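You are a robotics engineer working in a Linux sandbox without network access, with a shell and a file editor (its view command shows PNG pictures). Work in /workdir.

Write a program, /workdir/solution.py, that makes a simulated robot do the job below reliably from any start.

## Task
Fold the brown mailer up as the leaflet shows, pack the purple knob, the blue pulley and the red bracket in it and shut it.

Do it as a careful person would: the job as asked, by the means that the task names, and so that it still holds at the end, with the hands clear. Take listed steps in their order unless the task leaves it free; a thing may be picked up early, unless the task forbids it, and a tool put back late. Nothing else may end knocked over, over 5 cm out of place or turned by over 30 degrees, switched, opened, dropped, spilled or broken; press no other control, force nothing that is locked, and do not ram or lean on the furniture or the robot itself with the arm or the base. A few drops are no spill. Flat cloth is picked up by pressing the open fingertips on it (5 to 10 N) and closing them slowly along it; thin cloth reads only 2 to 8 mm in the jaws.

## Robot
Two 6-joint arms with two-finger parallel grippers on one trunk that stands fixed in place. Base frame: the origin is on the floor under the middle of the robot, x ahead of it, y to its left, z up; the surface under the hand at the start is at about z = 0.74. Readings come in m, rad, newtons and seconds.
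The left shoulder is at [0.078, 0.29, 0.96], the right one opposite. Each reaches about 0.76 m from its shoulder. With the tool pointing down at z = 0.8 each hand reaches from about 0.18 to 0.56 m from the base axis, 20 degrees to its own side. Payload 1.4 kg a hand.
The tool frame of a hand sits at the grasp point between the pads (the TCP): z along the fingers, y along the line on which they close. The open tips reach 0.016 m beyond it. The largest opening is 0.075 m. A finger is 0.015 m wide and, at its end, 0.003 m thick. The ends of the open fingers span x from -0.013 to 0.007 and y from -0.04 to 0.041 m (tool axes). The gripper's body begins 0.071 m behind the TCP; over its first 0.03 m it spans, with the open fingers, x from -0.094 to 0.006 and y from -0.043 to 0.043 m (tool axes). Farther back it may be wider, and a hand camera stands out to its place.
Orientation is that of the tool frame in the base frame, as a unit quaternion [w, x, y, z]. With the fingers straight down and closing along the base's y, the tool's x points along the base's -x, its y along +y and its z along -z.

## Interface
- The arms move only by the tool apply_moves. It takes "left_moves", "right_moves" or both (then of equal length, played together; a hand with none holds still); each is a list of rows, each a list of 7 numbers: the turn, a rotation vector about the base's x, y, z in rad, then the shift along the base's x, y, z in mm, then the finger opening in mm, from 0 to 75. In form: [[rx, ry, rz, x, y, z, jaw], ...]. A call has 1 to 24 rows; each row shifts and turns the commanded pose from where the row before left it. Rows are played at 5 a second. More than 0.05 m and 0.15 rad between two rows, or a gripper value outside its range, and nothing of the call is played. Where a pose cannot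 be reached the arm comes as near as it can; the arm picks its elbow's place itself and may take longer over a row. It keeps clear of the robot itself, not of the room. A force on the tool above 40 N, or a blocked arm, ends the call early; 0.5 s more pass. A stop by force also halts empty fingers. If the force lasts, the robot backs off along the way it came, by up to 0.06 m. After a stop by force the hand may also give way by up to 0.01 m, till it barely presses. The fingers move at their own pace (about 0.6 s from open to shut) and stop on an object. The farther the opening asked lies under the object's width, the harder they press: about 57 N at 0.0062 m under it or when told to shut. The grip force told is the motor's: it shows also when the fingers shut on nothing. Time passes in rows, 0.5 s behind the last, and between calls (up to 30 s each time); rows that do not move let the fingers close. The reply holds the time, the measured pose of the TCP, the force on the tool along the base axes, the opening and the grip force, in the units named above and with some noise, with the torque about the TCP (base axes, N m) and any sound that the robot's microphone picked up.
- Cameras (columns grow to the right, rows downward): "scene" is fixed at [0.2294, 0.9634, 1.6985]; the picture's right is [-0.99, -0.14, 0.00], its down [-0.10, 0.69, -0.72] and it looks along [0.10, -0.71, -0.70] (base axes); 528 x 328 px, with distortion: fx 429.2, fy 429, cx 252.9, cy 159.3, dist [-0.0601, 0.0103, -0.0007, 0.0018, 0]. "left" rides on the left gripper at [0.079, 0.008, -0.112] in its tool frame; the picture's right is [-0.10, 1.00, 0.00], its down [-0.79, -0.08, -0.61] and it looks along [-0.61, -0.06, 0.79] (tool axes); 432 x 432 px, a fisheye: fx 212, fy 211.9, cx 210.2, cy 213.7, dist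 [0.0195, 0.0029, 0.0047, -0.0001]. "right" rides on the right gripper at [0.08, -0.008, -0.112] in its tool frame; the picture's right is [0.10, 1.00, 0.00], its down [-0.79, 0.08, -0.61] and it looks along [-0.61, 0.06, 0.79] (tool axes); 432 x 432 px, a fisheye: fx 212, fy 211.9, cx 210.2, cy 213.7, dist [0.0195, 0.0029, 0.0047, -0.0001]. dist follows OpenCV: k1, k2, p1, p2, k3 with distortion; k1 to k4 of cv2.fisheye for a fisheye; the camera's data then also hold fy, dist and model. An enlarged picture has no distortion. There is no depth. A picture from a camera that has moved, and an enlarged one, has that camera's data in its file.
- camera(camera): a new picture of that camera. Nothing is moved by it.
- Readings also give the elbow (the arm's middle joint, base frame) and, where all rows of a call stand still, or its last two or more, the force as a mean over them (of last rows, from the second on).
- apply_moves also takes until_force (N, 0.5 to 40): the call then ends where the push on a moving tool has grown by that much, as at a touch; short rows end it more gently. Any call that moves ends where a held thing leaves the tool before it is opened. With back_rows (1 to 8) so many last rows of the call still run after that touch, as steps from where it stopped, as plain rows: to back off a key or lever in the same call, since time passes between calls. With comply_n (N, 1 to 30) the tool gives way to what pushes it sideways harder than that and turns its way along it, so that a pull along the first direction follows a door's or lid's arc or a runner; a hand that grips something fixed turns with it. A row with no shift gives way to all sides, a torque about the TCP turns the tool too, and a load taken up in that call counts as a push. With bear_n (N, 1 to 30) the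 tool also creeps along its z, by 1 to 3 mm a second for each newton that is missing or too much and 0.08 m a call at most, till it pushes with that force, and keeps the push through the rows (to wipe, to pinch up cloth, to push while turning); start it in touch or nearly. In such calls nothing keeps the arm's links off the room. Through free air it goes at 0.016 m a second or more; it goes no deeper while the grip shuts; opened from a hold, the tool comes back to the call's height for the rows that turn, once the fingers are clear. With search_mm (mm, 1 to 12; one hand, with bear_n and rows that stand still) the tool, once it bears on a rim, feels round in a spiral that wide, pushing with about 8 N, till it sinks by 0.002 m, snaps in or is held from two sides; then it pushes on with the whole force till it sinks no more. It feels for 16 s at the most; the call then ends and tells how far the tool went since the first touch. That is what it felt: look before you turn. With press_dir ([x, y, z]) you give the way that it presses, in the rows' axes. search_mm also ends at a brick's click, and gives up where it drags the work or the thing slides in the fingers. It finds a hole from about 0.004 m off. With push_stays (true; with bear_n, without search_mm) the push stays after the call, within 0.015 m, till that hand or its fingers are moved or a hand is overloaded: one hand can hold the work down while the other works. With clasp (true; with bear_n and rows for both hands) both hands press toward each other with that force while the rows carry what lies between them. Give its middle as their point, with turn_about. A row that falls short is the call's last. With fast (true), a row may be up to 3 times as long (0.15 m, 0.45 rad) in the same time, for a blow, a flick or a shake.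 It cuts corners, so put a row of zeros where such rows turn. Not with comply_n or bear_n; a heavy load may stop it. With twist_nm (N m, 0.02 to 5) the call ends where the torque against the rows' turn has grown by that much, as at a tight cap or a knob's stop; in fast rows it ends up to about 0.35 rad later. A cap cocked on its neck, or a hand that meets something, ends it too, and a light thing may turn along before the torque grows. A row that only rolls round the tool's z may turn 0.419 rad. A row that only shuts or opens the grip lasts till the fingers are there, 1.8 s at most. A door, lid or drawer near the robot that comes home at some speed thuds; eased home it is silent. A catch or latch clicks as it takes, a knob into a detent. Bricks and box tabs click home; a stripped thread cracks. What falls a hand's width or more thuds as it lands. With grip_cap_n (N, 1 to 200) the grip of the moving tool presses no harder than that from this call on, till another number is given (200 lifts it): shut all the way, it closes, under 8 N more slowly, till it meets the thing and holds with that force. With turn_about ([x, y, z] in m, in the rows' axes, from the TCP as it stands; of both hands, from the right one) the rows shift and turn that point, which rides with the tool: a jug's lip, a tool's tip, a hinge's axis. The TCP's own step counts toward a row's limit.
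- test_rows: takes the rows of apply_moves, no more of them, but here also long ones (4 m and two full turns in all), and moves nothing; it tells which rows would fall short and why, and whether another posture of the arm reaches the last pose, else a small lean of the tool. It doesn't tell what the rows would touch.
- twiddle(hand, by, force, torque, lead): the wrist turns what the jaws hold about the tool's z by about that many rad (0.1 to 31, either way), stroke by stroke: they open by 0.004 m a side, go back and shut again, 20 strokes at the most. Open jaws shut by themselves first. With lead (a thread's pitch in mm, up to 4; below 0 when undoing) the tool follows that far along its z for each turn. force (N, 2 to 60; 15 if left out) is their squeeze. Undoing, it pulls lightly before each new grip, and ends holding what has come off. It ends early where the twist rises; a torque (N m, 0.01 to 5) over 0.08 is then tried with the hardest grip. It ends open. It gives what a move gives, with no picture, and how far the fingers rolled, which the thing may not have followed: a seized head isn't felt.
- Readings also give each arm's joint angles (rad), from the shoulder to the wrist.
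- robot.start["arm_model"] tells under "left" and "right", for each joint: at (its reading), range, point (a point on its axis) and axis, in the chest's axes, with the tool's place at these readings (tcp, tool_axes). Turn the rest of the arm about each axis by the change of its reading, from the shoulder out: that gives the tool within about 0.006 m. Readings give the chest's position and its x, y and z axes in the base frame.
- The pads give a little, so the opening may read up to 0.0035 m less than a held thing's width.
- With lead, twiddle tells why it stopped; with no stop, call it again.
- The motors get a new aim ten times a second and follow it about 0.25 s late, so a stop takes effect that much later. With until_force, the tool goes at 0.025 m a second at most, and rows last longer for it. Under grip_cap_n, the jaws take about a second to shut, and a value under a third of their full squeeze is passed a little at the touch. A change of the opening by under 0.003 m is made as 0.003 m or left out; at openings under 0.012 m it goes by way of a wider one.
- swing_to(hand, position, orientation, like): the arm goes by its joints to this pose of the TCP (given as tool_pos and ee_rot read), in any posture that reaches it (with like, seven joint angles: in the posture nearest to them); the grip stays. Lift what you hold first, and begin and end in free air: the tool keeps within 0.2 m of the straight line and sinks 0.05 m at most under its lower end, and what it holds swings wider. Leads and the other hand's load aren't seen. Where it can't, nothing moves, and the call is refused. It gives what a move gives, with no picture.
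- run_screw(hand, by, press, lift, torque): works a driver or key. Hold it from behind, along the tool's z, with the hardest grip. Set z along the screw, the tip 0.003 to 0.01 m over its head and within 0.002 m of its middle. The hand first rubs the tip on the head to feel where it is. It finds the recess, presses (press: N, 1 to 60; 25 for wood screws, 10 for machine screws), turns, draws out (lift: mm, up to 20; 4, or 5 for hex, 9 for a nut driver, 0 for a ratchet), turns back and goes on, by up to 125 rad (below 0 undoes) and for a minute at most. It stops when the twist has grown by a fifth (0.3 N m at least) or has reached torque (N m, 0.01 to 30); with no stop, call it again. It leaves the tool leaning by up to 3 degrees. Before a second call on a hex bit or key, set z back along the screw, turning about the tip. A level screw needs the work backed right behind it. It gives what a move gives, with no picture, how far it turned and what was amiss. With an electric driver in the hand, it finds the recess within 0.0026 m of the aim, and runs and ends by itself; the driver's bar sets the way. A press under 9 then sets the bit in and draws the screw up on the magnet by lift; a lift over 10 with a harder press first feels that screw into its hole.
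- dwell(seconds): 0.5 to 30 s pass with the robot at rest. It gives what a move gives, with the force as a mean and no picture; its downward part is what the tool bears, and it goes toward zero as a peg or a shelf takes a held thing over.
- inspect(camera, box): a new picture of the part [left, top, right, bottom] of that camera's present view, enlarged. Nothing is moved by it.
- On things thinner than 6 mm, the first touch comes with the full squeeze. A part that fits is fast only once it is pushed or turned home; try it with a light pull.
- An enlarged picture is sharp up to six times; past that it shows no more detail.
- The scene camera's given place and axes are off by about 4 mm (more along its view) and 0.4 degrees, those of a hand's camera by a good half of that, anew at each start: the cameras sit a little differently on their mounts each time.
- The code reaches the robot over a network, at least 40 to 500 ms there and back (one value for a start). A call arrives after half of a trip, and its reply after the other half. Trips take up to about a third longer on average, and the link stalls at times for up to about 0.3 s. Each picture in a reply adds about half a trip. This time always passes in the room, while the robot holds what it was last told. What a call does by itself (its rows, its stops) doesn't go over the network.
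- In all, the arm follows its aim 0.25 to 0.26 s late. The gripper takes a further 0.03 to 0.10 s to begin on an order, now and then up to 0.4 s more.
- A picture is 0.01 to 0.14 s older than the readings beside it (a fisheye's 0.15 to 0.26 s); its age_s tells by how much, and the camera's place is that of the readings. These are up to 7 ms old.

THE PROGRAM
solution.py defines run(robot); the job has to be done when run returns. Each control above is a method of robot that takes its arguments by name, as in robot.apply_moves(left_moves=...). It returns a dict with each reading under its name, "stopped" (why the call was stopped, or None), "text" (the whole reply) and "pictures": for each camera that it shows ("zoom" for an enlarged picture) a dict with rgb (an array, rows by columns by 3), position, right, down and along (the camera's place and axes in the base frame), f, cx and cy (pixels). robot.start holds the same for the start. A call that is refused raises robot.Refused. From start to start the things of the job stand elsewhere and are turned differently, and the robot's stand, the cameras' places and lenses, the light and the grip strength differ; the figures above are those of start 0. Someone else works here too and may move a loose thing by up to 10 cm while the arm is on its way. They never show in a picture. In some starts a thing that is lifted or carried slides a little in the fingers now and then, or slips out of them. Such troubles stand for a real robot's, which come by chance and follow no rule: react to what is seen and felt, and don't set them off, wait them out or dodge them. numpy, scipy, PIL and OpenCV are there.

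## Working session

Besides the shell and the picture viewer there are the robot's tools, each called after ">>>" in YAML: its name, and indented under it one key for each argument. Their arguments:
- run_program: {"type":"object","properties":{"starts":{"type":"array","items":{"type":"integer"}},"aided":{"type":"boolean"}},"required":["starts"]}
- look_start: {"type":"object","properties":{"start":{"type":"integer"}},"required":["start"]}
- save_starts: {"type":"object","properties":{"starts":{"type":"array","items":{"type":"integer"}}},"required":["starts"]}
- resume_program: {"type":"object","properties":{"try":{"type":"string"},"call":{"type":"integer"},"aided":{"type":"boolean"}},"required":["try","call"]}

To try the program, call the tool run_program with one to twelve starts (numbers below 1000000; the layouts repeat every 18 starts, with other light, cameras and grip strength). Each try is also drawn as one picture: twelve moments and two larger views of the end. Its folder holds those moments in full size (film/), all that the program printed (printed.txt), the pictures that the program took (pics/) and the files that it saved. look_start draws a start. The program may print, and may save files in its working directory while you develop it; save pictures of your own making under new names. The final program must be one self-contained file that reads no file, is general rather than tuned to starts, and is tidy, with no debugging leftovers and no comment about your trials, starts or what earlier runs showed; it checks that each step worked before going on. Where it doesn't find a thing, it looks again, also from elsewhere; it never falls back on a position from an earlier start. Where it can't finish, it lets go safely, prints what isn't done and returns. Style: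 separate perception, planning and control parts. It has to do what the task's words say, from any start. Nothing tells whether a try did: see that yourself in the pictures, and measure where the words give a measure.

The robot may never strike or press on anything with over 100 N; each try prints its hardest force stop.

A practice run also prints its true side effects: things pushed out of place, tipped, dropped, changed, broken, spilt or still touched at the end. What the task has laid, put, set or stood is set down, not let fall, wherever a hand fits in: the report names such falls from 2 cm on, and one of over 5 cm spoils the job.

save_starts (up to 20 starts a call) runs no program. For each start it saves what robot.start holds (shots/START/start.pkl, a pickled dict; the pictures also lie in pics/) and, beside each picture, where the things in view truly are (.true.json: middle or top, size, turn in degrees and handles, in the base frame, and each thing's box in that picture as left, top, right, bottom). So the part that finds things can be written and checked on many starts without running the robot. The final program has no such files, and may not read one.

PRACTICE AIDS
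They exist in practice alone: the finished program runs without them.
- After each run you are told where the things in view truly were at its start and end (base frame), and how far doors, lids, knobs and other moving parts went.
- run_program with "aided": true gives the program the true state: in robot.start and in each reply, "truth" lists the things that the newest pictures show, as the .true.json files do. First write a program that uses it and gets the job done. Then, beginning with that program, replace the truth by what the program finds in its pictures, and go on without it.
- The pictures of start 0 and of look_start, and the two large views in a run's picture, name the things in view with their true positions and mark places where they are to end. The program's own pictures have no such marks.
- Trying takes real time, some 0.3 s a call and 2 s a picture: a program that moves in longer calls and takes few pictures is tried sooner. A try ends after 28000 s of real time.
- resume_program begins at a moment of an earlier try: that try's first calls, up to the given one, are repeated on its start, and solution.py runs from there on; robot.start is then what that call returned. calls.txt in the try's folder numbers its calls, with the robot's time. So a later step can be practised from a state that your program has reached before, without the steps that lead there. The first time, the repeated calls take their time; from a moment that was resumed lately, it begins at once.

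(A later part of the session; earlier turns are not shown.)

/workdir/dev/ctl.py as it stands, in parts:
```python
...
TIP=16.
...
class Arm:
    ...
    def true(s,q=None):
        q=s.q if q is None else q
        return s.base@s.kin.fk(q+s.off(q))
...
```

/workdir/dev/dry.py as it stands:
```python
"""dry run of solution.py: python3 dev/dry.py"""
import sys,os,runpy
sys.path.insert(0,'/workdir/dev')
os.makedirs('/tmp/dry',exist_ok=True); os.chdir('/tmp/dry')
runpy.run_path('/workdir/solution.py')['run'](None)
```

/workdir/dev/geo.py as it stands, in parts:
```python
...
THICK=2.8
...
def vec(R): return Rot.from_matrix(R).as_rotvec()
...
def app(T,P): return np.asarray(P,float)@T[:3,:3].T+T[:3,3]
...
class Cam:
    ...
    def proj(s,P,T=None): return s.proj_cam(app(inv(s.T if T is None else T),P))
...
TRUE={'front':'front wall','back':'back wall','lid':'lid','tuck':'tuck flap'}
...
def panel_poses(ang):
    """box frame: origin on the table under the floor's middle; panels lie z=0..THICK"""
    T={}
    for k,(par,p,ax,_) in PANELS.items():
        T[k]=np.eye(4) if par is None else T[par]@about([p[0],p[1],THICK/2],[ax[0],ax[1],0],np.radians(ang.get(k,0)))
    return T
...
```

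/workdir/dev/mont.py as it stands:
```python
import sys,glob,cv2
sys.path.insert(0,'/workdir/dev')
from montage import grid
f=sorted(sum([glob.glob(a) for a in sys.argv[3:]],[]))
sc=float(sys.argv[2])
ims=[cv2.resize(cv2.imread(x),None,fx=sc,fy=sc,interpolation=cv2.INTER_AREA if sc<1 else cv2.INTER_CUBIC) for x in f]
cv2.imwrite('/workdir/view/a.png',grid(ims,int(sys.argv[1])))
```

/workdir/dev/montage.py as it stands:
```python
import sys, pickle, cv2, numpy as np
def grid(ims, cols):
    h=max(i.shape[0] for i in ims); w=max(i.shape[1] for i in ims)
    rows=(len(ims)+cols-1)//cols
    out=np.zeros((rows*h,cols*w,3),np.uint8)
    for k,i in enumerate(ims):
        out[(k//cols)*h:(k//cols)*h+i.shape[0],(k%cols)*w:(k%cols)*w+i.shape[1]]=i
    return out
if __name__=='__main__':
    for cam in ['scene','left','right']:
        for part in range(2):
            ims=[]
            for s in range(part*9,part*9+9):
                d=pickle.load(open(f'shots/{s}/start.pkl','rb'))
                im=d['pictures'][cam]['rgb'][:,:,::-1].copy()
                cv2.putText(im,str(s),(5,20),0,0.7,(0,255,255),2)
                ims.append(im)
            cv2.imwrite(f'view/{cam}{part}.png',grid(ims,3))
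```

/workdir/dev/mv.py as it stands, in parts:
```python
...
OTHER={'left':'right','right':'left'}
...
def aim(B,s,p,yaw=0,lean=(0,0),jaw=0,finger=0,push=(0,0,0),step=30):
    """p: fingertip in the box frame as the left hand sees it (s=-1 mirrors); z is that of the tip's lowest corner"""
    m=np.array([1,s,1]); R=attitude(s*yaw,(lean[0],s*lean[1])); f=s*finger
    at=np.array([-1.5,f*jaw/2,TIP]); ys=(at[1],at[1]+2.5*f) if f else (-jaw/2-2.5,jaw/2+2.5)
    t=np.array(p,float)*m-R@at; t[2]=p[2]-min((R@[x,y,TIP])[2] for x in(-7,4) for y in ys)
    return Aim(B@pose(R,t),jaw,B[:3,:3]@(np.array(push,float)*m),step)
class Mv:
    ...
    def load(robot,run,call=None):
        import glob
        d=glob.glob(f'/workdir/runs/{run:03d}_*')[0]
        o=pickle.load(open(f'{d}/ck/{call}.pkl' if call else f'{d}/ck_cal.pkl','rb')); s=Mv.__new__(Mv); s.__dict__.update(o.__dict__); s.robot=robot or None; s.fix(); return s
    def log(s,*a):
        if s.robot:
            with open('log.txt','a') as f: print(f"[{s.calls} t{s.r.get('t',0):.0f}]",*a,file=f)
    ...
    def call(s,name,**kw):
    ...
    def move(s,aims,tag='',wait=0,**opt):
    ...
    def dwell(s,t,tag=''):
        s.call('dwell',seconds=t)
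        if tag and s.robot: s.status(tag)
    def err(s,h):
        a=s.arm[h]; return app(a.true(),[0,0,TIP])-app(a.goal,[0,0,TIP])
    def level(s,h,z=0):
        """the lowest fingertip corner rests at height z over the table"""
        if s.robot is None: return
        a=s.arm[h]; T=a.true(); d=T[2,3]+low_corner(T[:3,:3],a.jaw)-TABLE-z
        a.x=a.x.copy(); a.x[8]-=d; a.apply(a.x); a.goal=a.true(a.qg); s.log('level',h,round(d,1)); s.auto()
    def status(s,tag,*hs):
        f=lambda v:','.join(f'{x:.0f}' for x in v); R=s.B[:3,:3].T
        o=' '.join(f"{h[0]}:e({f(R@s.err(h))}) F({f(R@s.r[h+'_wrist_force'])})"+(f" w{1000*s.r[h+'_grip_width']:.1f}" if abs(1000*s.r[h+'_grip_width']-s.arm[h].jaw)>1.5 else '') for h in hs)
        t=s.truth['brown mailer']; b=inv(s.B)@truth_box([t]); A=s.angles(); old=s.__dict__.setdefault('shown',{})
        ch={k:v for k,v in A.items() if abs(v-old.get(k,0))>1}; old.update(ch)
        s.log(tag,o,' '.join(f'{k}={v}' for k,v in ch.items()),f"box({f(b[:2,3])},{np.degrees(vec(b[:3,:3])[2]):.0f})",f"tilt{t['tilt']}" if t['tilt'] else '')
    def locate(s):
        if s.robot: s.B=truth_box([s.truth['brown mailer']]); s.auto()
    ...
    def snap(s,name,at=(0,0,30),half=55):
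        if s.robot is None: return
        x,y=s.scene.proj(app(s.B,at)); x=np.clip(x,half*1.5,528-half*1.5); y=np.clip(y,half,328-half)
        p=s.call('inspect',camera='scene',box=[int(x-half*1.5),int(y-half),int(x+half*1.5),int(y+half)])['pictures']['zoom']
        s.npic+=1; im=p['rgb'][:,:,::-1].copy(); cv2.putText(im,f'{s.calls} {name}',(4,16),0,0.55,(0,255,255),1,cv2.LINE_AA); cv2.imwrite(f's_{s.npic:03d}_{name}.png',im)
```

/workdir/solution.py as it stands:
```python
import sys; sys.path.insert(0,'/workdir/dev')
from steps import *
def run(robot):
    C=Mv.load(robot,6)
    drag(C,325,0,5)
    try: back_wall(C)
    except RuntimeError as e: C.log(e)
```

```bash
cd /workdir; python3 dev/mont.py 2 1.2 "runs/002_start1/pics/00[1-4]_zoom.png"; python3 -c "
import cv2;print(cv2.imread('view/a.png').shape)"
```

```text
(788, 1268, 3)
```

View /workdir/view/a.png

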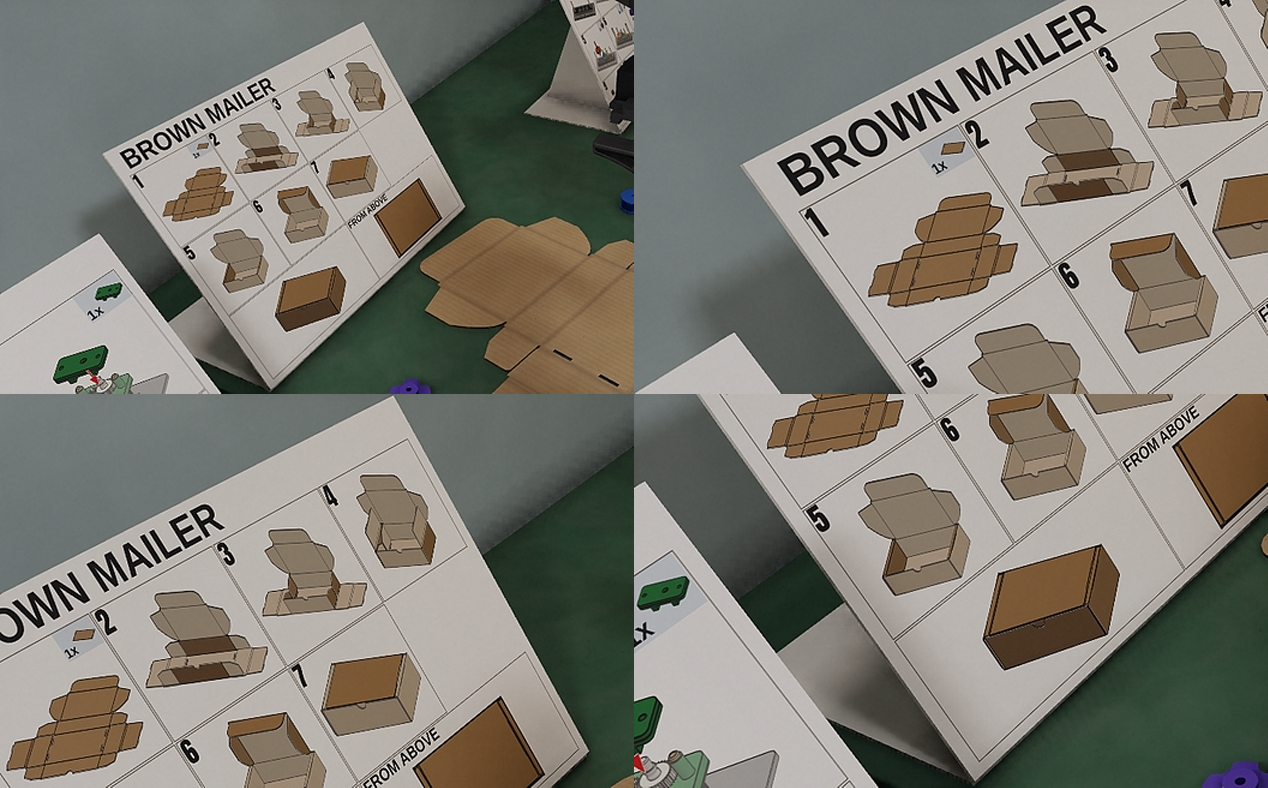

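```bash
cd /workdir; cat runs/006_start13/solution.py; cat runs/010_start13/solution.py; cat runs/010_start13/log.txt | cut -c1-220; cat runs/014*/log.txt runs/015*/log.txt | cut -c1-160; python3 - <<'E'
import json,numpy as np
for s in range(18):
    th={}
    for c in ['scene','left','right']:
        for t in json.load(open(f'shots/{s}/pics/000_{c}.true.json'))['things']: th[t['name']]=t
    m=th['brown mailer']; yaw=(m['yaw']+180)%180-90; c=np.array(m['centre'][:2])*1000; a=np.radians(yaw); R=np.array([[np.cos(a),np.sin(a)],[-np.sin(a),np.cos(a)]])
    print(s,c,yaw,[(k[:3],np.round(R@(np.array(th[k]['centre'][:2])*1000-c)).astype(int).tolist()) for k in ('purple knob','blue pulley','red bracket') if k in th])
E
```

```text
import sys; sys.path.insert(0,'/workdir/dev')
from ctl import *
def run(robot):
    C=Ctl(robot); C.B=truth_box(robot.start['truth']); C.scene=Cam(robot.start['pictures']['scene'])
    C.play({h:C.line(h,pose(DOWN,[330,s*170,950])) for h,s in SIDE.items()})
    calibrate(C)
    C.play({h:C.line(h,pose(DOWN,[330,s*170,930])) for h,s in SIDE.items()})
    C.save('cal')
    shots=[]
    C.go('left',pose(hand_R(-90,35,-90),[380,130,900]))
    for yaw,jaw in ((0,0),(90,0),(90,75),(45,75)):
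        C.go('right',pose(hand_R(yaw),[380,-60,880]),jaw=jaw)
        C.call('dwell',seconds=0.5)
        p=C.call('inspect',camera='left',box=[110,130,310,330])['pictures']['zoom']
        p2=C.call('camera',camera='left')['pictures']['left']
        shots.append((p,p2,C.arm['left'].true()@C.arm['left'].mount,C.arm['right'].true(),jaw))
    pickle.dump((shots,C.trace),open('grip.pkl','wb'))
import sys; sys.path.insert(0,'/workdir/dev')
from ctl import *
def run(robot):
    C=Ctl.load(robot,'/workdir/runs/006_start13/ck_cal.pkl')
    hold=lambda z:hp(C,[50,-30,z],90,0,30)
    H=[-88,95,0]; R=57.5
    f=lambda a,r,J=60,dz=0,lean=7:fork(C,H,90,a,r,lean,J,1,dz)
    hold=lambda z:hp(C,[-85,-30,z],90,0,30)
    if not robot:
        check(C,'pry',{},left=f(0,65),right=(hold(3),40)); check(C,'over',{'fearL':165},left=f(165,45,20),right=(hold(3),40))
    H=[85,95,0]; hold=lambda z:hp(C,[85,-50,z],90,0,35)
    if not robot:
        check(C,'pry',{},left=f(0,65),right=(hold(3),40)); check(C,'over',{'bearL':165},left=f(165,45,20),right=(hold(3),40))
    C.play({'right':C.via('right',[hold(30)],jaw=40),'left':C.via('left',[f(0,R+7,dz=80)[0],f(0,R+7,dz=15)[0]],jaw=60)})
    C.play({'right':C.via('right',[hold(-17)],mm=12),'left':route(C,'left',[f(0,R+7,dz=-3)],mm=5)}); status(C,'down','left','right')
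    dz=-3+C.err('left')[2]; C.log('dz',dz)
    C.play({'left':route(C,'left',[f(0,R+7,dz=dz-1),f(0,R-14,dz=dz-1)],mm=5)}); status(C,'push','left')
    C.play({'left':route(C,'left',[f(a,R-14,dz=dz) for a in (10,20,30,45)],mm=4)}); status(C,'arc','left')
    last=45
    for a in (60,90,120,145,165):
        J=20 if a>60 else 40
        C.play({'left':route(C,'left',[f(x,42,J,dz+3) for x in np.linspace(last,a,4)],mm=10)}); status(C,f'p{a}','left')
        last=a*0.55-15
        C.play({'left':route(C,'left',[f(x,44,J+10,dz+3) for x in np.linspace(a,last,5)[1:]],mm=14)}); status(C,'free','left')
        if a==120:
            C.play({'left':route(C,'left',[f(x,42,J,dz+3) for x in np.linspace(last,a,4)],mm=14)}); status(C,f'p{a}','left')
            C.call('dwell',seconds=5); status(C,f'dwell','left')
            C.play({'left':route(C,'left',[f(x,44,J+10,dz+3) for x in np.linspace(a,last,5)[1:]],mm=14)}); status(C,'free','left')
    C.call('dwell',seconds=5); status(C,f'dwell','left')
    C.snap('end',at=app(C.B,[80,80,20]),half=60)
    C.save('e')
[19 t=29 w=50:51] down l:tip[ 82.6 129.8   4.5] err[-0.9  0.1  3.9] F[ 1. -1.  6.] r:tip[ 87.1 -42.7   6.4] err[ 2.1  4.1 21.1] F[-1. -1. 10.] {} box [3. 3.] 0 0
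[19 t=29 w=50:51] dz 0.8866855019720106
[20 t=31 w=50:56] push l:tip[ 81.6 123.    4.2] err[-1.9 14.3  0.7] F[-8.  6.  2.] {} box [3. 3.] 0 0
[21 t=33 w=51:03] arc l:tip[ 82.2 115.2  33.8] err[-1.3 19.2 -1.5] F[-3.  5. -1.] {'bearL': 30.7} box [3. 3.] 0 0
[22 t=35 w=51:07] p60 l:tip[ 82.5 118.6  41.2] err[-1.  22.4 -1.5] F[0. 5. 0.] {'bearL': 40.8} box [3. 3.] 0 0
[23 t=36 w=51:11] free l:tip[ 81.6 114.   20.1] err[-1.9  2.  -0.4] F[-0.  0.  1.] {'bearL': 15.3} box [2. 4.] 0 0
[24 t=39 w=51:17] p90 l:tip[82.5 83.9 49. ] err[-1.  -1.1  1.9] F[-2.  1. -0.] {'bearL': 15.3} box [2. 4.] 0 0
[25 t=40 w=51:21] free l:tip[ 77.  118.5  22.9] err[-6.5  2.2 -7.7] F[-4.  1.  0.] {'bearL': 15.3} box [2. 4.] 0 0
[26 t=43 w=51:27] p120 l:tip[81.8 61.8 43.6] err[-1.7 -2.3  2.1] F[-7.  4.  1.] {'bearL': 15.3} box [2. 4.] 0 0
[27 t=45 w=51:30] free l:tip[ 82.1 109.3  37.7] err[-1.4  1.5 -2.2] F[ 4. -3.  0.] {'bearL': 15.3} box [2. 4.] 0 0
[28 t=47 w=51:35] p120 l:tip[83.7 62.4 43.6] err[ 0.2 -1.6  2.2] F[-5.  3.  0.] {'bearL': 15.3} box [2. 4.] 0 0
[29 t=53 w=51:48] dwell l:tip[83.9 61.9 43.6] err[ 0.4 -2.2  2.1] F[-4.  2.  1.] {'bearL': 15.3} box [2. 4.] 0 0
[30 t=54 w=51:53] free l:tip[ 82.3 108.1  38.3] err[-1.2  0.3 -1.6] F[ 4. -2.  0.] {'bearL': 15.3} box [2. 4.] 0 0
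[31 t=57 w=51:59] p145 l:tip[85.2 48.6 30.3] err[ 1.7 -2.1  1.1] F[-6.  2.  2.] {'bearL': 15.3} box [2. 4.] 0 0
[32 t=59 w=52:05] free l:tip[81.7 99.8 43.6] err[-1.8  0.9 -1.9] F[ 2. -1. -1.] {'bearL': 15.3} box [3. 4.] 0 0
[33 t=62 w=52:11] p165 l:tip[84.4 42.9 18.2] err[ 0.9 -1.6  2.3] F[-6.  3.  1.] {'bearL': 15.3} box [3. 4.] 0 0
[34 t=64 w=52:17] free l:tip[80.3 92.5 46.2] err[-3.2  1.5 -2.1] F[ 8. -3. -1.] {'bearL': 15.3} box [3. 4.] 0 0
[35 t=70 w=52:30] dwell l:tip[80.2 92.8 46.3] err[-3.3  1.9 -2.1] F[ 4. -1.  0.] {'bearL': 15.3} box [3. 5.] 0 0
[36 t=70 w=52:32] CHECKPOINT e call 36
[18 t27] press l:e(-2,1,1) F(2,0,10) r:e(-2,-3,0) F(-3,-3,9)  box(0,0,0) 
[19 t29] drag l:e(24,-1,3) F(6,1,3) r:e(11,-3,1) F(1,-0,4)  box(-16,-1,4) 
[20 t31] off l:e(4,2,2) F(0,0,-2) r:e(3,-1,1) F(2,0,-1)  box(-20,-1,5) 
[20 t31] off   box(24,-3,-7) 
[21 t33] above l:e(-2,0,0) F(3,-1,0) r:e(-1,-1,-1) F(1,1,-0)  box(0,0,0) 
[22 t35] touch l:e(-4,1,4) F(-2,1,3) r:e(-0,-5,0) F(-6,-4,24)  box(0,0,0) 
[22 t35] level left 0.8
[23 t37] edge l:e(-2,-5,3) F(-5,5,0)  box(0,0,-1) 
[24 t40] carry l:e(-5,-23,3) F(-3,2,-1)  box(1,0,-1) 
[25 t43] ready l:e(-3,1,-3) F(0,1,1)  box(1,0,-1) 
[26 t45] wedge l:e(-2,20,-2) F(1,7,2)  box(1,0,-1) 
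[27 t47] a25 l:e(-4,2,-5) F(5,-0,-1)  box(3,-1,-2) 
[29 t50] a55 l:e(-3,1,-4) F(4,0,-2)  box(3,-1,-2) 
[31 t52] a85 l:e(-3,-1,-2) F(3,0,1)  box(3,-1,-2) 
[32 t54] a115 l:e(-3,-0,-1) F(3,1,-1)  box(3,-1,-2) 
[34 t55] a140 l:e(-4,-0,-2) F(1,1,1)  box(3,-1,-2) 
[37 t62] free l:e(0,1,-0) F(-4,-1,2)  box(3,-1,-2) 
[18 t27] press l:e(-2,2,1) F(2,0,11) r:e(-2,-3,0) F(-2,-3,10)  box(0,0,0) 
[19 t30] drag l:e(18,-1,2) F(7,1,8) r:e(-20,-3,0) F(2,1,9)  box(-21,-1,3) 
[20 t31] off   box(23,-1,-8) 
[22 t36] touch l:e(-4,2,-1) F(-4,2,7) r:e(-1,-5,0) F(-5,-5,24)  box(0,0,0) 
[22 t36] level left -0.7
[23 t38] edge l:e(-4,-7,2) F(-2,6,2)  box(0,0,0) 
[24 t40] carry l:e(-3,-21,4) F(-8,4,-0)  box(1,-1,-1) 
[25 t44] ready l:e(-4,1,-1) F(-6,-0,3)  box(1,-1,-1) 
[26 t46] wedge l:e(0,19,-1) F(-1,6,3)  box(1,-1,-1) 
[27 t48] a25 l:e(-2,1,-6) F(5,1,-2)  box(2,-2,-2) 
[29 t51] a55 l:e(-1,2,-2) F(4,1,-1)  box(2,-2,-2) 
[31 t53] a85 l:e(-2,0,-2) F(3,0,-1)  box(2,-2,-2) 
[32 t54] a115 l:e(-2,1,-2) F(3,1,-2)  box(3,-2,-2) 
[34 t56] a140 l:e(-2,-0,-1) F(0,1,2)  box(3,-1,-2) 
[37 t63] free l:e(2,0,0) F(-5,-1,1)  box(3,-1,-2) 
0 [273.  50.] -21.0 [('pur', [106, 299]), ('blu', [132, -218]), ('red', [267, -193])]
1 [350. -34.] -13.0 [('pur', [122, 254]), ('blu', [140, -237]), ('red', [-4, -277])]
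2 [334. -41.] -17.0 [('pur', [118, 222]), ('blu', [245, -254]), ('red', [111, -321])]
3 [389.  52.] -17.0 [('pur', [176, 273]), ('blu', [143, -217]), ('red', [71, -280])]
4 [320. -10.] 19.0 [('pur', [271, 169]), ('blu', [129, -281]), ('red', [-124, -259])]
5 [ 279. -103.] 7.0 [('pur', [273, 172]), ('blu', [103, -261]), ('red', [211, -193])]
6 [303.  69.] 1.0 [('pur', [170, 204]), ('blu', [88, -283]), ('red', [189, -260])]
7 [306. -10.] -26.0 [('pur', [108, 247]), ('blu', [227, -193]), ('red', [146, -212])]
8 [262. -45.] 12.0 [('pur', [324, 207]), ('blu', [232, -154]), ('red', [184, -224])]
9 [329.  55.] -23.0 [('pur', [95, 238]), ('blu', [320, -176]), ('red', [156, -214])]
10 [277. 174.] 5.0 [('pur', [146, 192]), ('blu', [268, -213]), ('red', [63, -355])]
11 [253. -44.] -8.0 [('pur', [220, 290]), ('blu', [309, -167]), ('red', [206, -231])]
12 [355.  -9.] 37.0 [('pur', [345, 19]), ('blu', [-189, -127]), ('red', [6, -290])]
13 [369.  -2.] -7.0 [('pur', [248, 185]), ('blu', [235, -245]), ('red', [127, -256])]
14 [327. 101.] -8.0 [('pur', [132, 216]), ('blu', [95, -305]), ('red', [174, -288])]
15 [252. 252.] 18.0 [('pur', [40, 281]), ('blu', [110, -206]), ('red', [-9, -345])]
16 [286.  96.] -21.0 [('pur', [141, 248]), ('blu', [255, -245]), ('red', [36, -289])]
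17 [374. -89.] 2.0 [('pur', [195, 282]), ('blu', [-119, -218]), ('red', [140, -196])]
```

```bash
cd /workdir
cat > dev/steps.py <<'E'
from mv import *
cosd=lambda a:np.cos(np.radians(a)); sind=lambda a:np.sin(np.radians(a))
def at(C,h,**fixed):
    return lambda p,**kw:aim(C.B,SIDE[h],p,**{**fixed,**kw})
def hold(C,h,u,v,force=15,above=25,**kw):
    f=at(C,h,**kw)
    return [f((u,v,above))],[f((u,v,THICK),step=10),f((u,v,THICK),push=(0,0,-force))]
def local_err(C,h): return C.B[:3,:3].T@C.err(h)*[1,SIDE[h],1]
def pry(C,h,hinge,out,R,rise=42,others=({},{}),yaw=0,finger=1,extra=(0,0),above=80,jaw=60):
    """lift the free edge that lies R beyond the hinge point in direction out"""
    o=np.array(out,float); f=at(C,h,yaw=yaw,lean=7*o+extra,jaw=jaw,finger=finger); H=np.array(hinge,float)
    P=lambda x,z:(*(H+o*x),z); push=lambda a,b:(*(-a*o),-b)
    C.move({h:[f(P(R+8,above)),f(P(R+8,15))],**others[0]})
    C.move({h:[f(P(R+8,0),step=8),f(P(R+8,0),push=push(0,4.5))],**others[1]},'touch'); C.level(h); C.locate()
    C.move({h:[f(P(R+5,0),push=push(1,3)),f(P(R+2,0),push=push(3,3)),f(P(R,0),push=push(5,3)),f(P(R,0),push=push(8,3))]},'edge')
    if C.robot: H+=o*np.clip(local_err(C,h)[:2]@o,-9,6)
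    C.move({h:[f(P(R,0),push=push(6.5,0))]+[f(P(R*cosd(a),R*sind(a)),push=push(6,0),step=6) for a in np.linspace(0,rise,5)[1:]]},'carry')
    return f,P
def back_wall(C,h='left',fore=-18):
    o=OTHER[h]
    up,down=hold(C,o,-35,15,yaw=-70,lean=(-10,30),jaw=20)
    C.touch=('wingL','lid','back','tuck','bearL')
    f,P=pry(C,h,(192,87),(0,1),49,42,({o:up},{o:down}),extra=(fore,0),above=60)
    w=at(C,h,lean=(-5,48)); w0=at(C,h,lean=(fore+4,48))
    C.move({h:[f(P(60,36),step=12),w0((185,152,30)),w0((185,144,2),step=8)]},'ready')
    C.move({h:[w0((185,108,2),step=6)]},'wedge')
    arc=lambda a,r,v,**kw:w((61.5+r*cosd(a),v,r*sind(a)),step=10,**kw)
    C.move({h:[w0((179,98,21),step=8),arc(25,110,88)]},'a25'); C.snap('a25',(100,50,40))
    C.move({h:[arc(40,90,80),arc(55,72,78)]},'a55')
    C.move({h:[arc(70,60,76),arc(85,52,76)]},'a85')
    C.move({h:[arc(100,50,76),arc(115,50,76)]},'a115'); C.snap('a115',(30,0,60))
    C.move({h:[arc(128,50,76),arc(140,50,76)]},'a140'); C.snap('a140',(30,0,60))
    C.dwell(4)
    C.move({h:[arc(110,50,76),arc(80,55,76),arc(50,70,80),w((110,170,60))]},'free')
E
cat > solution.py <<'E'
import sys; sys.path.insert(0,'/workdir/dev')
from steps import *
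def run(robot):
    C=Mv.load(robot,6)
    back_wall(C)
E
Q=1 python3 dev/dry.py
```

```text
- n12  [22, 61, 58, 37, 88, 13] [40, 29, 121, 7, 75, -16]
touch n6  [22, 63, 59, 35, 88, 13] [40, 33, 122, 2, 75, -16]
edge n4  [22, 63, 58, 35, 88, 14]
carry n9  [24, 62, 54, 41, 88, 15]
ready n13  [5, 69, 60, 30, 42, 4]
wedge n7  [9, 68, 63, 24, 43, 9]
a25 n7  [12, 67, 54, 43, 42, 8]
a55 n7  [13, 51, 82, 29, 43, 10]
a85 n5  [14, 45, 96, 20, 43, 12]
a115 n4  [15, 42, 105, 15, 43, 12]
a140 n4  [15, 41, 110, 9, 43, 13]
free n14  [2, 56, 73, 47, 41, -7]
```

>>> resume_program:
  try: "006_start13"
  call: 17
  aided: true

```text
start 13: the program ran to its end; ended at 57 s after 16 calls; force stops 0; side effects: mailer is still touched; picture: runs/017_start13/film.png
truly, at the start (base frame, m): brown mailer middle [0.369, -0.002, 0.741], turned -97.0 degrees; purple knob middle [0.638, 0.151, 0.75], turned -125.0 degrees; brown mailer inside top [0.373, -0.003, 0.743], turned -97.0 degrees; blue pulley middle [0.572, -0.274, 0.75], turned 41.0 degrees; red bracket middle [0.464, -0.272, 0.75], turned 70.0 degrees; brown mailer left front ear middle [0.296, 0.13, 0.741], turned to -0.0 degrees (shut 90.0, open 0.0); brown mailer front wall middle [0.28, 0.009, 0.741], turned to 0.0 degrees (shut 90.0, open 0.0); bearing plate middle [0.37, -0.47, 0.744], turned -90.0 degrees; brown mailer left outer wall middle [0.385, 0.124, 0.741], turned to 0.0 degrees (shut 90.0, open 0.0); brown mailer left wall top middle [0.389, 0.157, 0.741], turned to 0.0 degrees (shut 90.0, open 0.0); brown mailer left inner wall middle [0.393, 0.188, 0.741], turned to 0.0 degrees (shut 90.0, open 0.0); spacer tube middle [0.456, -0.502, 0.763], turned -90.0 degrees; spacer tube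 middle [0.456, -0.45, 0.763], turned -90.0 degrees; brown mailer left back ear middle [0.473, 0.108, 0.741], turned to 0.0 degrees (shut 90.0, open 0.0); brown mailer right front ear middle [0.266, -0.113, 0.741], turned to -0.0 degrees (shut 90.0, open 0.0); brown mailer back wall middle [0.459, -0.013, 0.741], turned to -0.0 degrees (shut 90.0, open 0.0)
truly, at the end (base frame, m): brown mailer middle [0.373, -0.005, 0.741], turned -100.0 degrees; purple knob middle [0.638, 0.151, 0.75], turned -125.0 degrees; brown mailer inside top [0.377, -0.006, 0.743], turned -100.0 degrees; blue pulley middle [0.572, -0.274, 0.75], turned 41.0 degrees; red bracket middle [0.464, -0.272, 0.75], turned 70.0 degrees; brown mailer front wall middle [0.284, 0.011, 0.742], turned to 0.0 degrees (shut 90.0, open 0.0); brown mailer left back ear middle [0.483, 0.099, 0.742], turned to 0.0 degrees (shut 90.0, open 0.0); brown mailer right front ear middle [0.263, -0.109, 0.742], turned to 0.0 degrees (shut 90.0, open 0.0); brown mailer right outer wall middle [0.349, -0.13, 0.742], turned to 0.1 degrees (shut 90.0, open 0.0); brown mailer left inner wall middle [0.407, 0.183, 0.742], turned to -0.0 degrees (shut 90.0, open 0.0); brown mailer left wall top middle [0.402, 0.152, 0.742], turned to -0.0 degrees (shut 90.0, open 0.0); brown mailer left outer wall middle [0.396, 0.12, 0.742], turned to 0.0 degrees (shut 90.0, open 0.0); brown mailer back wall middle [0.462, -0.021, 0.742], turned to 0.0 degrees (shut 90.0, open 0.0); brown mailer left lid wing middle [0.57, 0.069, 0.742], turned to -0.0 degrees (shut 90.0, open 0.0); brown mailer right wall top middle [0.344, -0.162, 0.742], turned to -0.0 degrees (shut 90.0, open 0.0); brown mailer left front ear middle [0.307, 0.131,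 0.742], turned to 0.0 degrees (shut 90.0, open 0.0)
truly, parts that move: brown mailer left front ear turns from 90 (shut) to 0 (open) degrees: -0 at the start, -0 to -0 on the way, 0 at the end; brown mailer front wall turns from 90 (shut) to 0 (open) degrees: 0 at the start, 0 to 0 on the way, 0 at the end; brown mailer left outer wall turns from 90 (shut) to 0 (open) degrees: 0 at the start, 0 to 0 on the way, 0 at the end; brown mailer left wall top turns from 90 (shut) to 0 (open) degrees: 0 at the start, 0 to 0 on the way, -0 at the end; brown mailer left inner wall turns from 90 (shut) to 0 (open) degrees: 0 at the start, 0 to 0 on the way, -0 at the end; brown mailer left back ear turns from 90 (shut) to 0 (open) degrees: 0 at the start, 0 to 0 on the way, 0 at the end; brown mailer right front ear turns from 90 (shut) to 0 (open) degrees: -0 at the start, -0 to -0 on the way, 0 at the end; brown mailer back wall turns from 90 (shut) to 0 (open) degrees: -0 at the start, -0 to -0 on the way, 0 at the end
```

```bash
cd /workdir; R=$(ls -d runs/*|tail -1); cat $R/log.txt; python3 dev/mont.py 3 0.7 "$R/s_*.png"
```

```text
[19 t29] touch l:e(-3,1,-0) F(-5,2,6) r:e(-2,-5,0) F(-3,-4,23)  box(0,0,0) 
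[19 t29] level left -0.2
[20 t30] edge l:e(-3,-9,1) F(-1,6,3)  box(1,-1,-1) 
[21 t33] carry l:e(-6,-37,5) F(-5,3,-1)  box(3,-3,-3) 
[22 t36] ready l:e(-5,1,-2) F(-2,1,2)  box(3,-3,-3) 
[23 t38] wedge l:e(-0,12,-1) F(6,4,-0)  box(3,-3,-3) 
[24 t40] a25 l:e(-1,-1,-0) F(-6,-0,0)  box(3,-3,-3) 
[26 t43] a55 l:e(-3,-2,-2) F(5,1,-1)  box(3,-3,-3) 
[27 t45] a85 l:e(-3,-0,-2) F(3,1,-1)  box(4,-2,-3) 
[28 t46] a115 l:e(-3,-1,0) F(5,0,-1)  box(4,-2,-3) 
[30 t48] a140 l:e(-4,-1,-1) F(3,1,-1)  box(4,-2,-3) 
[33 t57] free l:e(0,-2,2) F(-7,-2,1)  box(4,-2,-3) 
```

```bash
cd /workdir; python3 - <<'E'
import re
s=open('dev/mv.py').read()
s+='''    def peek(s,name,h,at=None,half=45):
        """enlarged hand picture round a box-frame point (default: that hand's tip)"""
        if s.robot is None: return
        a=s.arm[h]; P=app(a.true(),[0,0,TIP]) if at is None else app(s.B,at); cam=Cam(s.pic)
        x,y=np.clip(cam.proj(P,a.true()@a.mount),[half*1.5,half],[432-half*1.5,432-half])
        p=s.call('inspect',camera=h,box=[int(x-half*1.5),int(y-half),int(x+half*1.5),int(y+half)])['pictures']['zoom']
        s.npic+=1; im=p['rgb'][:,:,::-1].copy(); im=(255*(im/255)**0.7).astype(np.uint8); cv2.putText(im,f'{s.calls} {name}',(4,16),0,0.55,(0,255,255),1,cv2.LINE_AA); cv2.imwrite(f's_{s.npic:03d}_{name}.png',im)
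'''
s=s.replace('''F({f(R@s.r[h+'_wrist_force'])})"+''','''F({f(R@s.r[h+'_wrist_force'])})"+(f" r({f(R@np.degrees(vec(s.arm[h].true()[:3,:3]@s.arm[h].goal[:3,:3].T)))})" if np.degrees(np.linalg.norm(vec(s.arm[h].true()[:3,:3]@s.arm[h].goal[:3,:3].T)))>2 else '')+''')
open('dev/mv.py','w').write(s)
E
cat > solution.py <<'E'
import sys; sys.path.insert(0,'/workdir/dev')
from steps import *
def run(robot):
    C=Mv.load(robot,17,19); h='left'
    f=at(C,h,yaw=0,lean=(-18,7),jaw=60,finger=1); R=49
    P=lambda x,z:(192,87+x,z); push=lambda a,b:(0,-a,-b)
    def st(t):
        C.log(t,{k:C.truth['brown mailer '+TRUE[k]]['now'] for k in('wingL','lid','back')},'brown mailer left lid wing' in C.fresh,C.truth['brown mailer left lid wing']['centre'],local_err(C,h))
    C.peek('touch',h,(192,136,0),25); st('t')
    C.move({h:[f(P(R+5,0),push=push(1,3)),f(P(R+2,0),push=push(3,3)),f(P(R,0),push=push(5,3))]},'edge'); C.peek('edge',h,(192,136,0),25); st('e')
    for z in (0,3,6,10,15):
        C.move({h:[f(P(R-3,z),push=push(4,0))]},f'z{z}'); st(z)
        if z in(3,10): C.peek(f'z{z}',h,(192,136,z),25)
E
python3 dev/dry.py 2>&1 | tail -3
```

```text
z6 n1 
z10 n1 
z15 n1 
```

>>> resume_program:
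  try: "017_start13"
  call: 19
  aided: true

```text
start 13: the program ran to its end; ended at 36 s after 10 calls; force stops 0; side effects: mailer is still touched; mailer left dust is still touched; picture: runs/018_start13/film.png
truly, at the start (base frame, m): brown mailer middle [0.369, -0.002, 0.741], turned -97.0 degrees; purple knob middle [0.638, 0.151, 0.75], turned -125.0 degrees; brown mailer inside top [0.373, -0.003, 0.743], turned -97.0 degrees; blue pulley middle [0.572, -0.274, 0.75], turned 41.0 degrees; red bracket middle [0.464, -0.272, 0.75], turned 70.0 degrees; brown mailer left front ear middle [0.296, 0.13, 0.741], turned to -0.0 degrees (shut 90.0, open 0.0); brown mailer front wall middle [0.28, 0.009, 0.741], turned to 0.0 degrees (shut 90.0, open 0.0); bearing plate middle [0.37, -0.47, 0.744], turned -90.0 degrees; brown mailer left outer wall middle [0.385, 0.124, 0.741], turned to 0.0 degrees (shut 90.0, open 0.0); brown mailer left wall top middle [0.389, 0.157, 0.741], turned to 0.0 degrees (shut 90.0, open 0.0); brown mailer left inner wall middle [0.393, 0.188, 0.741], turned to 0.0 degrees (shut 90.0, open 0.0); spacer tube middle [0.456, -0.502, 0.763], turned -90.0 degrees; spacer tube middle [0.456, -0.45, 0.763], turned -90.0 degrees; brown mailer left back ear middle [0.473, 0.108, 0.741], turned to 0.0 degrees (shut 90.0, open 0.0); brown mailer right front ear middle [0.266, -0.113, 0.741], turned to -0.0 degrees (shut 90.0, open 0.0); brown mailer back wall middle [0.459, -0.013, 0.741], turned to -0.0 degrees (shut 90.0, open 0.0)
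truly, at the end (base frame, m): brown mailer middle [0.37, -0.002, 0.741], turned -97.0 degrees; purple knob middle [0.638, 0.151, 0.75], turned -125.0 degrees; brown mailer inside top [0.374, -0.003, 0.743], turned -97.0 degrees; blue pulley middle [0.572, -0.274, 0.75], turned 41.0 degrees; red bracket middle [0.464, -0.272, 0.75], turned 70.0 degrees; brown mailer left lid wing middle [0.563, 0.082, 0.747], turned to 4.5 degrees (shut 90.0, open 0.0); brown mailer front wall middle [0.28, 0.009, 0.742], turned to 0.0 degrees (shut 90.0, open 0.0); brown mailer left back ear middle [0.474, 0.108, 0.742], turned to 0.0 degrees (shut 90.0, open 0.0); brown mailer right front ear middle [0.266, -0.112, 0.742], turned to 0.0 degrees (shut 90.0, open 0.0); brown mailer lid middle [0.548, -0.025, 0.745], turned to 0.2 degrees (shut 90.0, open 0.0); brown mailer right outer wall middle [0.353, -0.129, 0.741], turned to 0.0 degrees (shut 90.0, open 0.0); brown mailer back wall middle [0.46, -0.014, 0.742], turned to 1.8 degrees (shut 90.0, open 0.0); brown mailer tuck flap middle [0.632, -0.036, 0.748], turned to -0.0 degrees (shut 90.0, open 0.0); brown mailer right wall top middle [0.349, -0.161, 0.742], turned to -0.0 degrees (shut 90.0, open 0.0); brown mailer left front ear middle [0.297, 0.131, 0.742], turned to 0.0 degrees (shut 90.0, open 0.0); brown mailer left outer wall middle [0.386, 0.124, 0.742], turned to 0.0 degrees (shut 90.0, open 0.0)
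truly, parts that move: brown mailer left front ear turns from 90 (shut) to 0 (open) degrees: -0 at the start, -0 to -0 on the way, 0 at the end; brown mailer front wall turns from 90 (shut) to 0 (open) degrees: 0 at the start, 0 to 0 on the way, 0 at the end; brown mailer left outer wall turns from 90 (shut) to 0 (open) degrees: 0 at the start, 0 to 0 on the way, 0 at the end; brown mailer left wall top turns from 90 (shut) to 0 (open) degrees: 0 at the start, 0 to 0 on the way, 0 at the end; brown mailer left inner wall turns from 90 (shut) to 0 (open) degrees: 0 at the start, 0 to 0 on the way, 0 at the end; brown mailer left back ear turns from 90 (shut) to 0 (open) degrees: 0 at the start, 0 to 0 on the way, 0 at the end; brown mailer right front ear turns from 90 (shut) to 0 (open) degrees: -0 at the start, -0 to -0 on the way, 0 at the end; brown mailer back wall turns from 90 (shut) to 0 (open) degrees: -0 at the start, -0 to 1.8 on the way, 1.8 at the end
```

```bash
cd /workdir; R=$(ls -d runs/*|tail -1); cat $R/log.txt; python3 dev/mont.py 2 1 "$R/s_*.png"
```

```text
[20 t29] t {'wingL': 0.0, 'lid': 0.0, 'back': -0.0} True [0.562, 0.083, 0.742] [-2.711  0.688 -0.367]
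[21 t30] edge l:e(-5,-5,1) F(-1,5,1)  box(0,0,0) 
[22 t30] e {'wingL': -0.0, 'lid': 0.0, 'back': -0.0} True [0.562, 0.083, 0.741] [-4.918 -4.854  0.535]
[23 t32] z0 l:e(-4,-2,2) F(-1,3,1)  box(0,0,0) 
[23 t32] 0 {'wingL': 0.0, 'lid': -0.0, 'back': -0.0} True [0.562, 0.083, 0.742] [-4.317 -1.759  1.524]
[24 t33] z3 l:e(-3,-2,1) F(3,3,-2)  box(1,0,0) 
[24 t33] 3 {'wingL': 0.9, 'lid': 0.0, 'back': 0.0} True [0.563, 0.083, 0.742] [-3.054 -2.314  1.048]
[26 t34] z6 l:e(-3,-2,-2) F(2,3,-1) wingL=2 box(1,0,0) 
[26 t34] 6 {'wingL': 1.5, 'lid': 0.0, 'back': 0.0} True [0.563, 0.082, 0.742] [-3.052 -2.318 -1.553]
[27 t35] z10 l:e(-3,-2,-3) F(2,3,-1)  box(1,0,0) 
[27 t35] 10 {'wingL': 2.9, 'lid': 0.0, 'back': 0.5} True [0.563, 0.082, 0.744] [-3.226 -2.267 -3.072]
[29 t36] z15 l:e(-3,-2,-4) F(-1,3,-2) back=2 wingL=4 box(1,0,0) 
[29 t36] 15 {'wingL': 4.5, 'lid': 0.2, 'back': 1.8} True [0.563, 0.082, 0.747] [-2.991 -2.391 -3.684]
```

View /workdir/view/a.png

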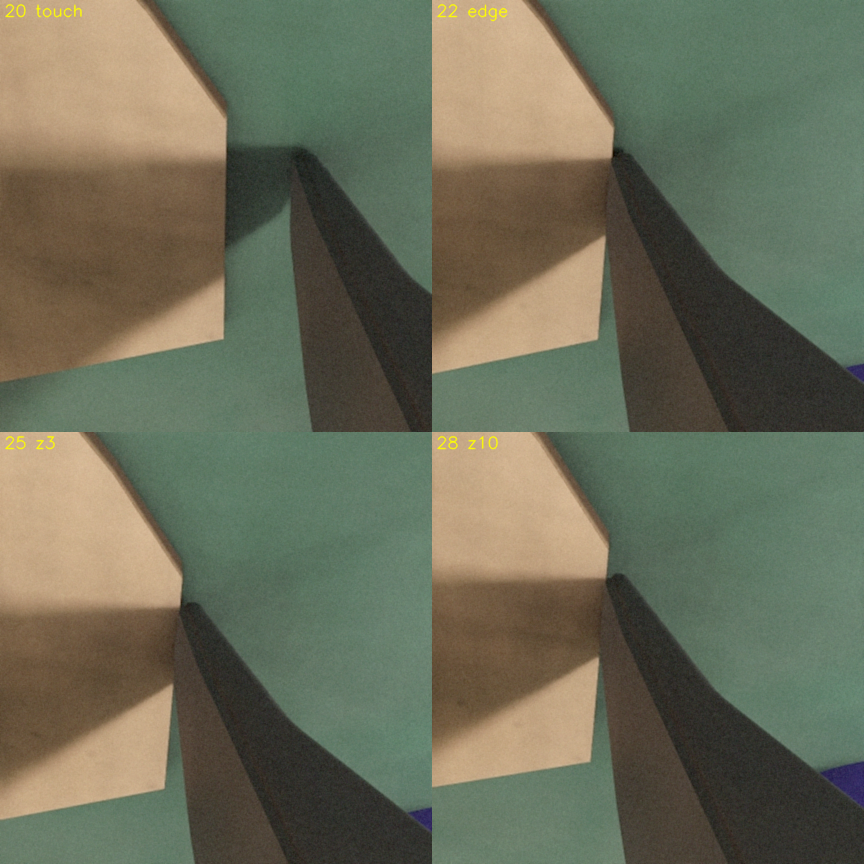

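```bash
cd /workdir; python3 - <<'E'
s=open('dev/steps.py').read()
a=s.index("    C.move({h:[f(P(R+5,0)"); b=s.index("    return f,P")
s=s[:a]+'''    C.move({h:[f(P(R+5,0),push=push(1,3)),f(P(R+2,0),push=push(3,3)),f(P(R,0),push=push(5.5,3))]},'edge')
    if C.robot: H+=o*np.clip(local_err(C,h)[:2]@o,-7,6)
    C.move({h:[f(P(R,0),push=push(4,0))]+[f(P(R*cosd(a),R*sind(a)),push=push(4,0),step=4) for a in np.linspace(0,rise/2,3)[1:]]},'carry')
    C.move({h:[f(P(R*cosd(a),R*sind(a)),push=push(4,0),step=6) for a in np.linspace(rise/2,rise,3)[1:]]},'carry')
'''+s[b:]
s=s.replace("(192,87),(0,1),49,42","(201,87),(0,1),49,48")
s=s.replace("f(P(60,36),step=12)","f(P(60,40),step=12)")
open('dev/steps.py','w').write(s)
E
cat > solution.py <<'E'
import sys; sys.path.insert(0,'/workdir/dev')
from steps import *
def run(robot):
    C=Mv.load(robot,6)
    back_wall(C)
E
python3 dev/dry.py | head -3
```

```text
- n12 
touch n6 
edge n3 
```

>>> resume_program:
  try: "006_start13"
  call: 17
  aided: true

```text
start 13: the program ran to its end; ended at 58 s after 17 calls; force stops 0; side effects: mailer is still touched; picture: runs/019_start13/film.png
truly, at the start (base frame, m): brown mailer middle [0.369, -0.002, 0.741], turned -97.0 degrees; purple knob middle [0.638, 0.151, 0.75], turned -125.0 degrees; brown mailer inside top [0.373, -0.003, 0.743], turned -97.0 degrees; blue pulley middle [0.572, -0.274, 0.75], turned 41.0 degrees; red bracket middle [0.464, -0.272, 0.75], turned 70.0 degrees; brown mailer left front ear middle [0.296, 0.13, 0.741], turned to -0.0 degrees (shut 90.0, open 0.0); brown mailer front wall middle [0.28, 0.009, 0.741], turned to 0.0 degrees (shut 90.0, open 0.0); bearing plate middle [0.37, -0.47, 0.744], turned -90.0 degrees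; brown mailer left outer wall middle [0.385, 0.124, 0.741], turned to 0.0 degrees (shut 90.0, open 0.0); brown mailer left wall top middle [0.389, 0.157, 0.741], turned to 0.0 degrees (shut 90.0, open 0.0); brown mailer left inner wall middle [0.393, 0.188, 0.741], turned to 0.0 degrees (shut 90.0, open 0.0); spacer tube middle [0.456, -0.502, 0.763], turned -90.0 degrees; spacer tube middle [0.456, -0.45, 0.763], turned -90.0 degrees; brown mailer left back ear middle [0.473, 0.108, 0.741], turned to 0.0 degrees (shut 90.0, open 0.0); brown mailer right front ear middle [0.266, -0.113, 0.741], turned to -0.0 degrees (shut 90.0, open 0.0); brown mailer back wall middle [0.459, -0.013, 0.741], turned to -0.0 degrees (shut 90.0, open 0.0)
truly, at the end (base frame, m): brown mailer middle [0.373, -0.004, 0.741], turned -100.0 degrees; purple knob middle [0.638, 0.151, 0.75], turned -125.0 degrees; brown mailer inside top [0.377, -0.005, 0.743], turned -100.0 degrees; blue pulley middle [0.572, -0.274, 0.75], turned 41.0 degrees; red bracket middle [0.464, -0.272, 0.75], turned 70.0 degrees; brown mailer front wall middle [0.284, 0.011, 0.742], turned to 0.0 degrees (shut 90.0, open 0.0); brown mailer left back ear middle [0.481, 0.102, 0.742], turned to 0.0 degrees (shut 90.0, open 0.0); brown mailer right front ear middle [0.264, -0.11, 0.742], turned to 0.0 degrees (shut 90.0, open 0.0); brown mailer right outer wall middle [0.351, -0.13, 0.742], turned to 0.0 degrees (shut 90.0, open 0.0); brown mailer left inner wall middle [0.405, 0.185, 0.742], turned to -0.0 degrees (shut 90.0, open 0.0); brown mailer left wall top middle [0.399, 0.154, 0.742], turned to -0.0 degrees (shut 90.0, open 0.0); brown mailer left outer wall middle [0.394, 0.122, 0.742], turned to 0.0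 degrees (shut 90.0, open 0.0); brown mailer back wall middle [0.462, -0.019, 0.742], turned to 0.0 degrees (shut 90.0, open 0.0); brown mailer left lid wing middle [0.569, 0.073, 0.742], turned to -0.0 degrees (shut 90.0, open 0.0); brown mailer right wall top middle [0.346, -0.162, 0.742], turned to -0.0 degrees (shut 90.0, open 0.0); brown mailer left front ear middle [0.305, 0.132, 0.742], turned to 0.0 degrees (shut 90.0, open 0.0)
truly, parts that move: brown mailer left front ear turns from 90 (shut) to 0 (open) degrees: -0 at the start, -0 to -0 on the way, 0 at the end; brown mailer front wall turns from 90 (shut) to 0 (open) degrees: 0 at the start, 0 to 0 on the way, 0 at the end; brown mailer left outer wall turns from 90 (shut) to 0 (open) degrees: 0 at the start, 0 to 0 on the way, 0 at the end; brown mailer left wall top turns from 90 (shut) to 0 (open) degrees: 0 at the start, 0 to 0 on the way, -0 at the end; brown mailer left inner wall turns from 90 (shut) to 0 (open) degrees: 0 at the start, 0 to 0 on the way, -0 at the end; brown mailer left back ear turns from 90 (shut) to 0 (open) degrees: 0 at the start, 0 to 0 on the way, 0 at the end; brown mailer right front ear turns from 90 (shut) to 0 (open) degrees: -0 at the start, -0 to -0 on the way, 0 at the end; brown mailer back wall turns from 90 (shut) to 0 (open) degrees: -0 at the start, -0 to -0 on the way, 0 at the end
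```

```bash
cd /workdir; R=$(ls -d runs/*|tail -1); cat $R/log.txt; python3 dev/mont.py 3 0.7 "$R/s_*.png"
```

```text
[19 t28] touch l:e(-3,1,-1) F(-9,3,6) r:e(-2,-5,0) F(-3,-5,23)  box(0,0,0) 
[19 t28] level left -0.4
[20 t30] edge l:e(-5,-6,1) F(-7,6,4)  box(0,0,0) 
[21 t32] carry l:e(-4,-26,3) F(-2,1,-2) r(-2,-0,-2)  box(2,-1,-1) 
[22 t34] carry l:e(-0,-29,10) F(-7,3,0) r(-3,-1,-2)  box(2,-1,-1) 
[23 t37] ready l:e(-4,1,-2) F(-6,2,4)  box(2,-1,-1) 
[24 t39] wedge l:e(1,21,-0) F(3,8,1) r(2,1,2)  box(2,-1,-1) 
[25 t42] a25 l:e(-0,-1,2) F(-7,1,1)  box(4,-1,-3) 
[27 t44] a55 l:e(-3,-0,-1) F(6,1,-1)  box(4,-1,-3) 
[28 t46] a85 l:e(-3,-1,-1) F(4,1,-1)  box(4,-1,-3) 
[29 t47] a115 l:e(-3,-1,-1) F(1,1,1)  box(4,-1,-3) 
[31 t49] a140 l:e(-3,-1,-1) F(2,0,-1)  box(4,-1,-3) 
[34 t58] free l:e(-0,-0,1) F(-6,-2,-0)  box(4,-1,-3) 
```

```bash
cd /workdir; cat >> dev/steps.py <<'E'
def truth_angles(C): return {k:C.truth['brown mailer '+v]['now'] for k,v in TRUE.items() if 'brown mailer '+v in C.truth}
E
cat > solution.py <<'E'
import sys; sys.path.insert(0,'/workdir/dev')
from steps import *
def trial(C,tag,panel,u,edge,fore=0,side=7,pre=4,zs=(10,),step=4,first=True):
    h='left'; f=at(C,h,yaw=0,lean=(fore,side),jaw=60,finger=1); push=lambda a,b:(0,-a,-b)
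    C.move({h:[f((u,edge+11,20)),f((u,edge+6,8)),f((u,edge+6,0),step=8),f((u,edge+6,0),push=push(0,4.5))]}); z0=local_err(C,h)[2]
    C.move({h:[f((u,edge+3,z0),push=push(1,3)),f((u,edge,z0),push=push(3,3)),f((u,edge-2,z0),push=push(4.5,3))]})
    e=local_err(C,h); v=edge-2+np.clip(e[1],-6,6); out=f'{tag} z0={z0:.1f} seat dv={v-edge:.1f} dz={e[2]:.1f}'
    for z in zs:
        C.move({h:[f((u,v,z0+z),push=push(pre,0),step=step)]}); e=local_err(C,h)
        if C.robot:
            A=truth_angles(C); zc=app(panel_poses(A)[panel],[u-5,edge,0])[2]
            out+=f' | tip {z+e[2]:.1f} card {zc:.1f} dv {e[1]:.0f} F {(C.B[:3,:3].T@C.r["left_wrist_force"])[1]:.0f} a {A[panel]:.0f}'
    C.log(out)
    if C.robot and e[1]<-7: C.move({h:[f((u,v-10,z+8)),f((u,edge+11,22))]})
    else: C.move({h:[f((u,v+2,z0+z)),f((u,edge+11,max(z,15)))]})
    C.locate()
def run(robot):
    C=Mv.load(robot,19,19)
    trial(C,'wing f18','wingL',201,136,-18,zs=(8,20))
    trial(C,'wing f18 pre2','wingL',201,136,-18,pre=2,zs=(8,20))
    trial(C,'wing f18 s2','wingL',201,136,-18,side=2,zs=(8,20))
    trial(C,'ear f0','bearL',88,152.5,0,zs=(4,9))
    trial(C,'ear f18','bearL',90,152.5,-18,zs=(4,9))
    trial(C,'ear f-12','bearL',86,152.5,12,zs=(4,9))
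    trial(C,'ear f0 s0','bearL',88,152.5,0,side=1,zs=(4,9))
    trial(C,'ear f0 s15','bearL',88,152.5,0,side=15,zs=(4,9))
    trial(C,'side f0','innerL',0,219,0,zs=(8,20))
E
python3 dev/dry.py | grep -v '^- n[0-9]* $'
```

```text
(no output)
```

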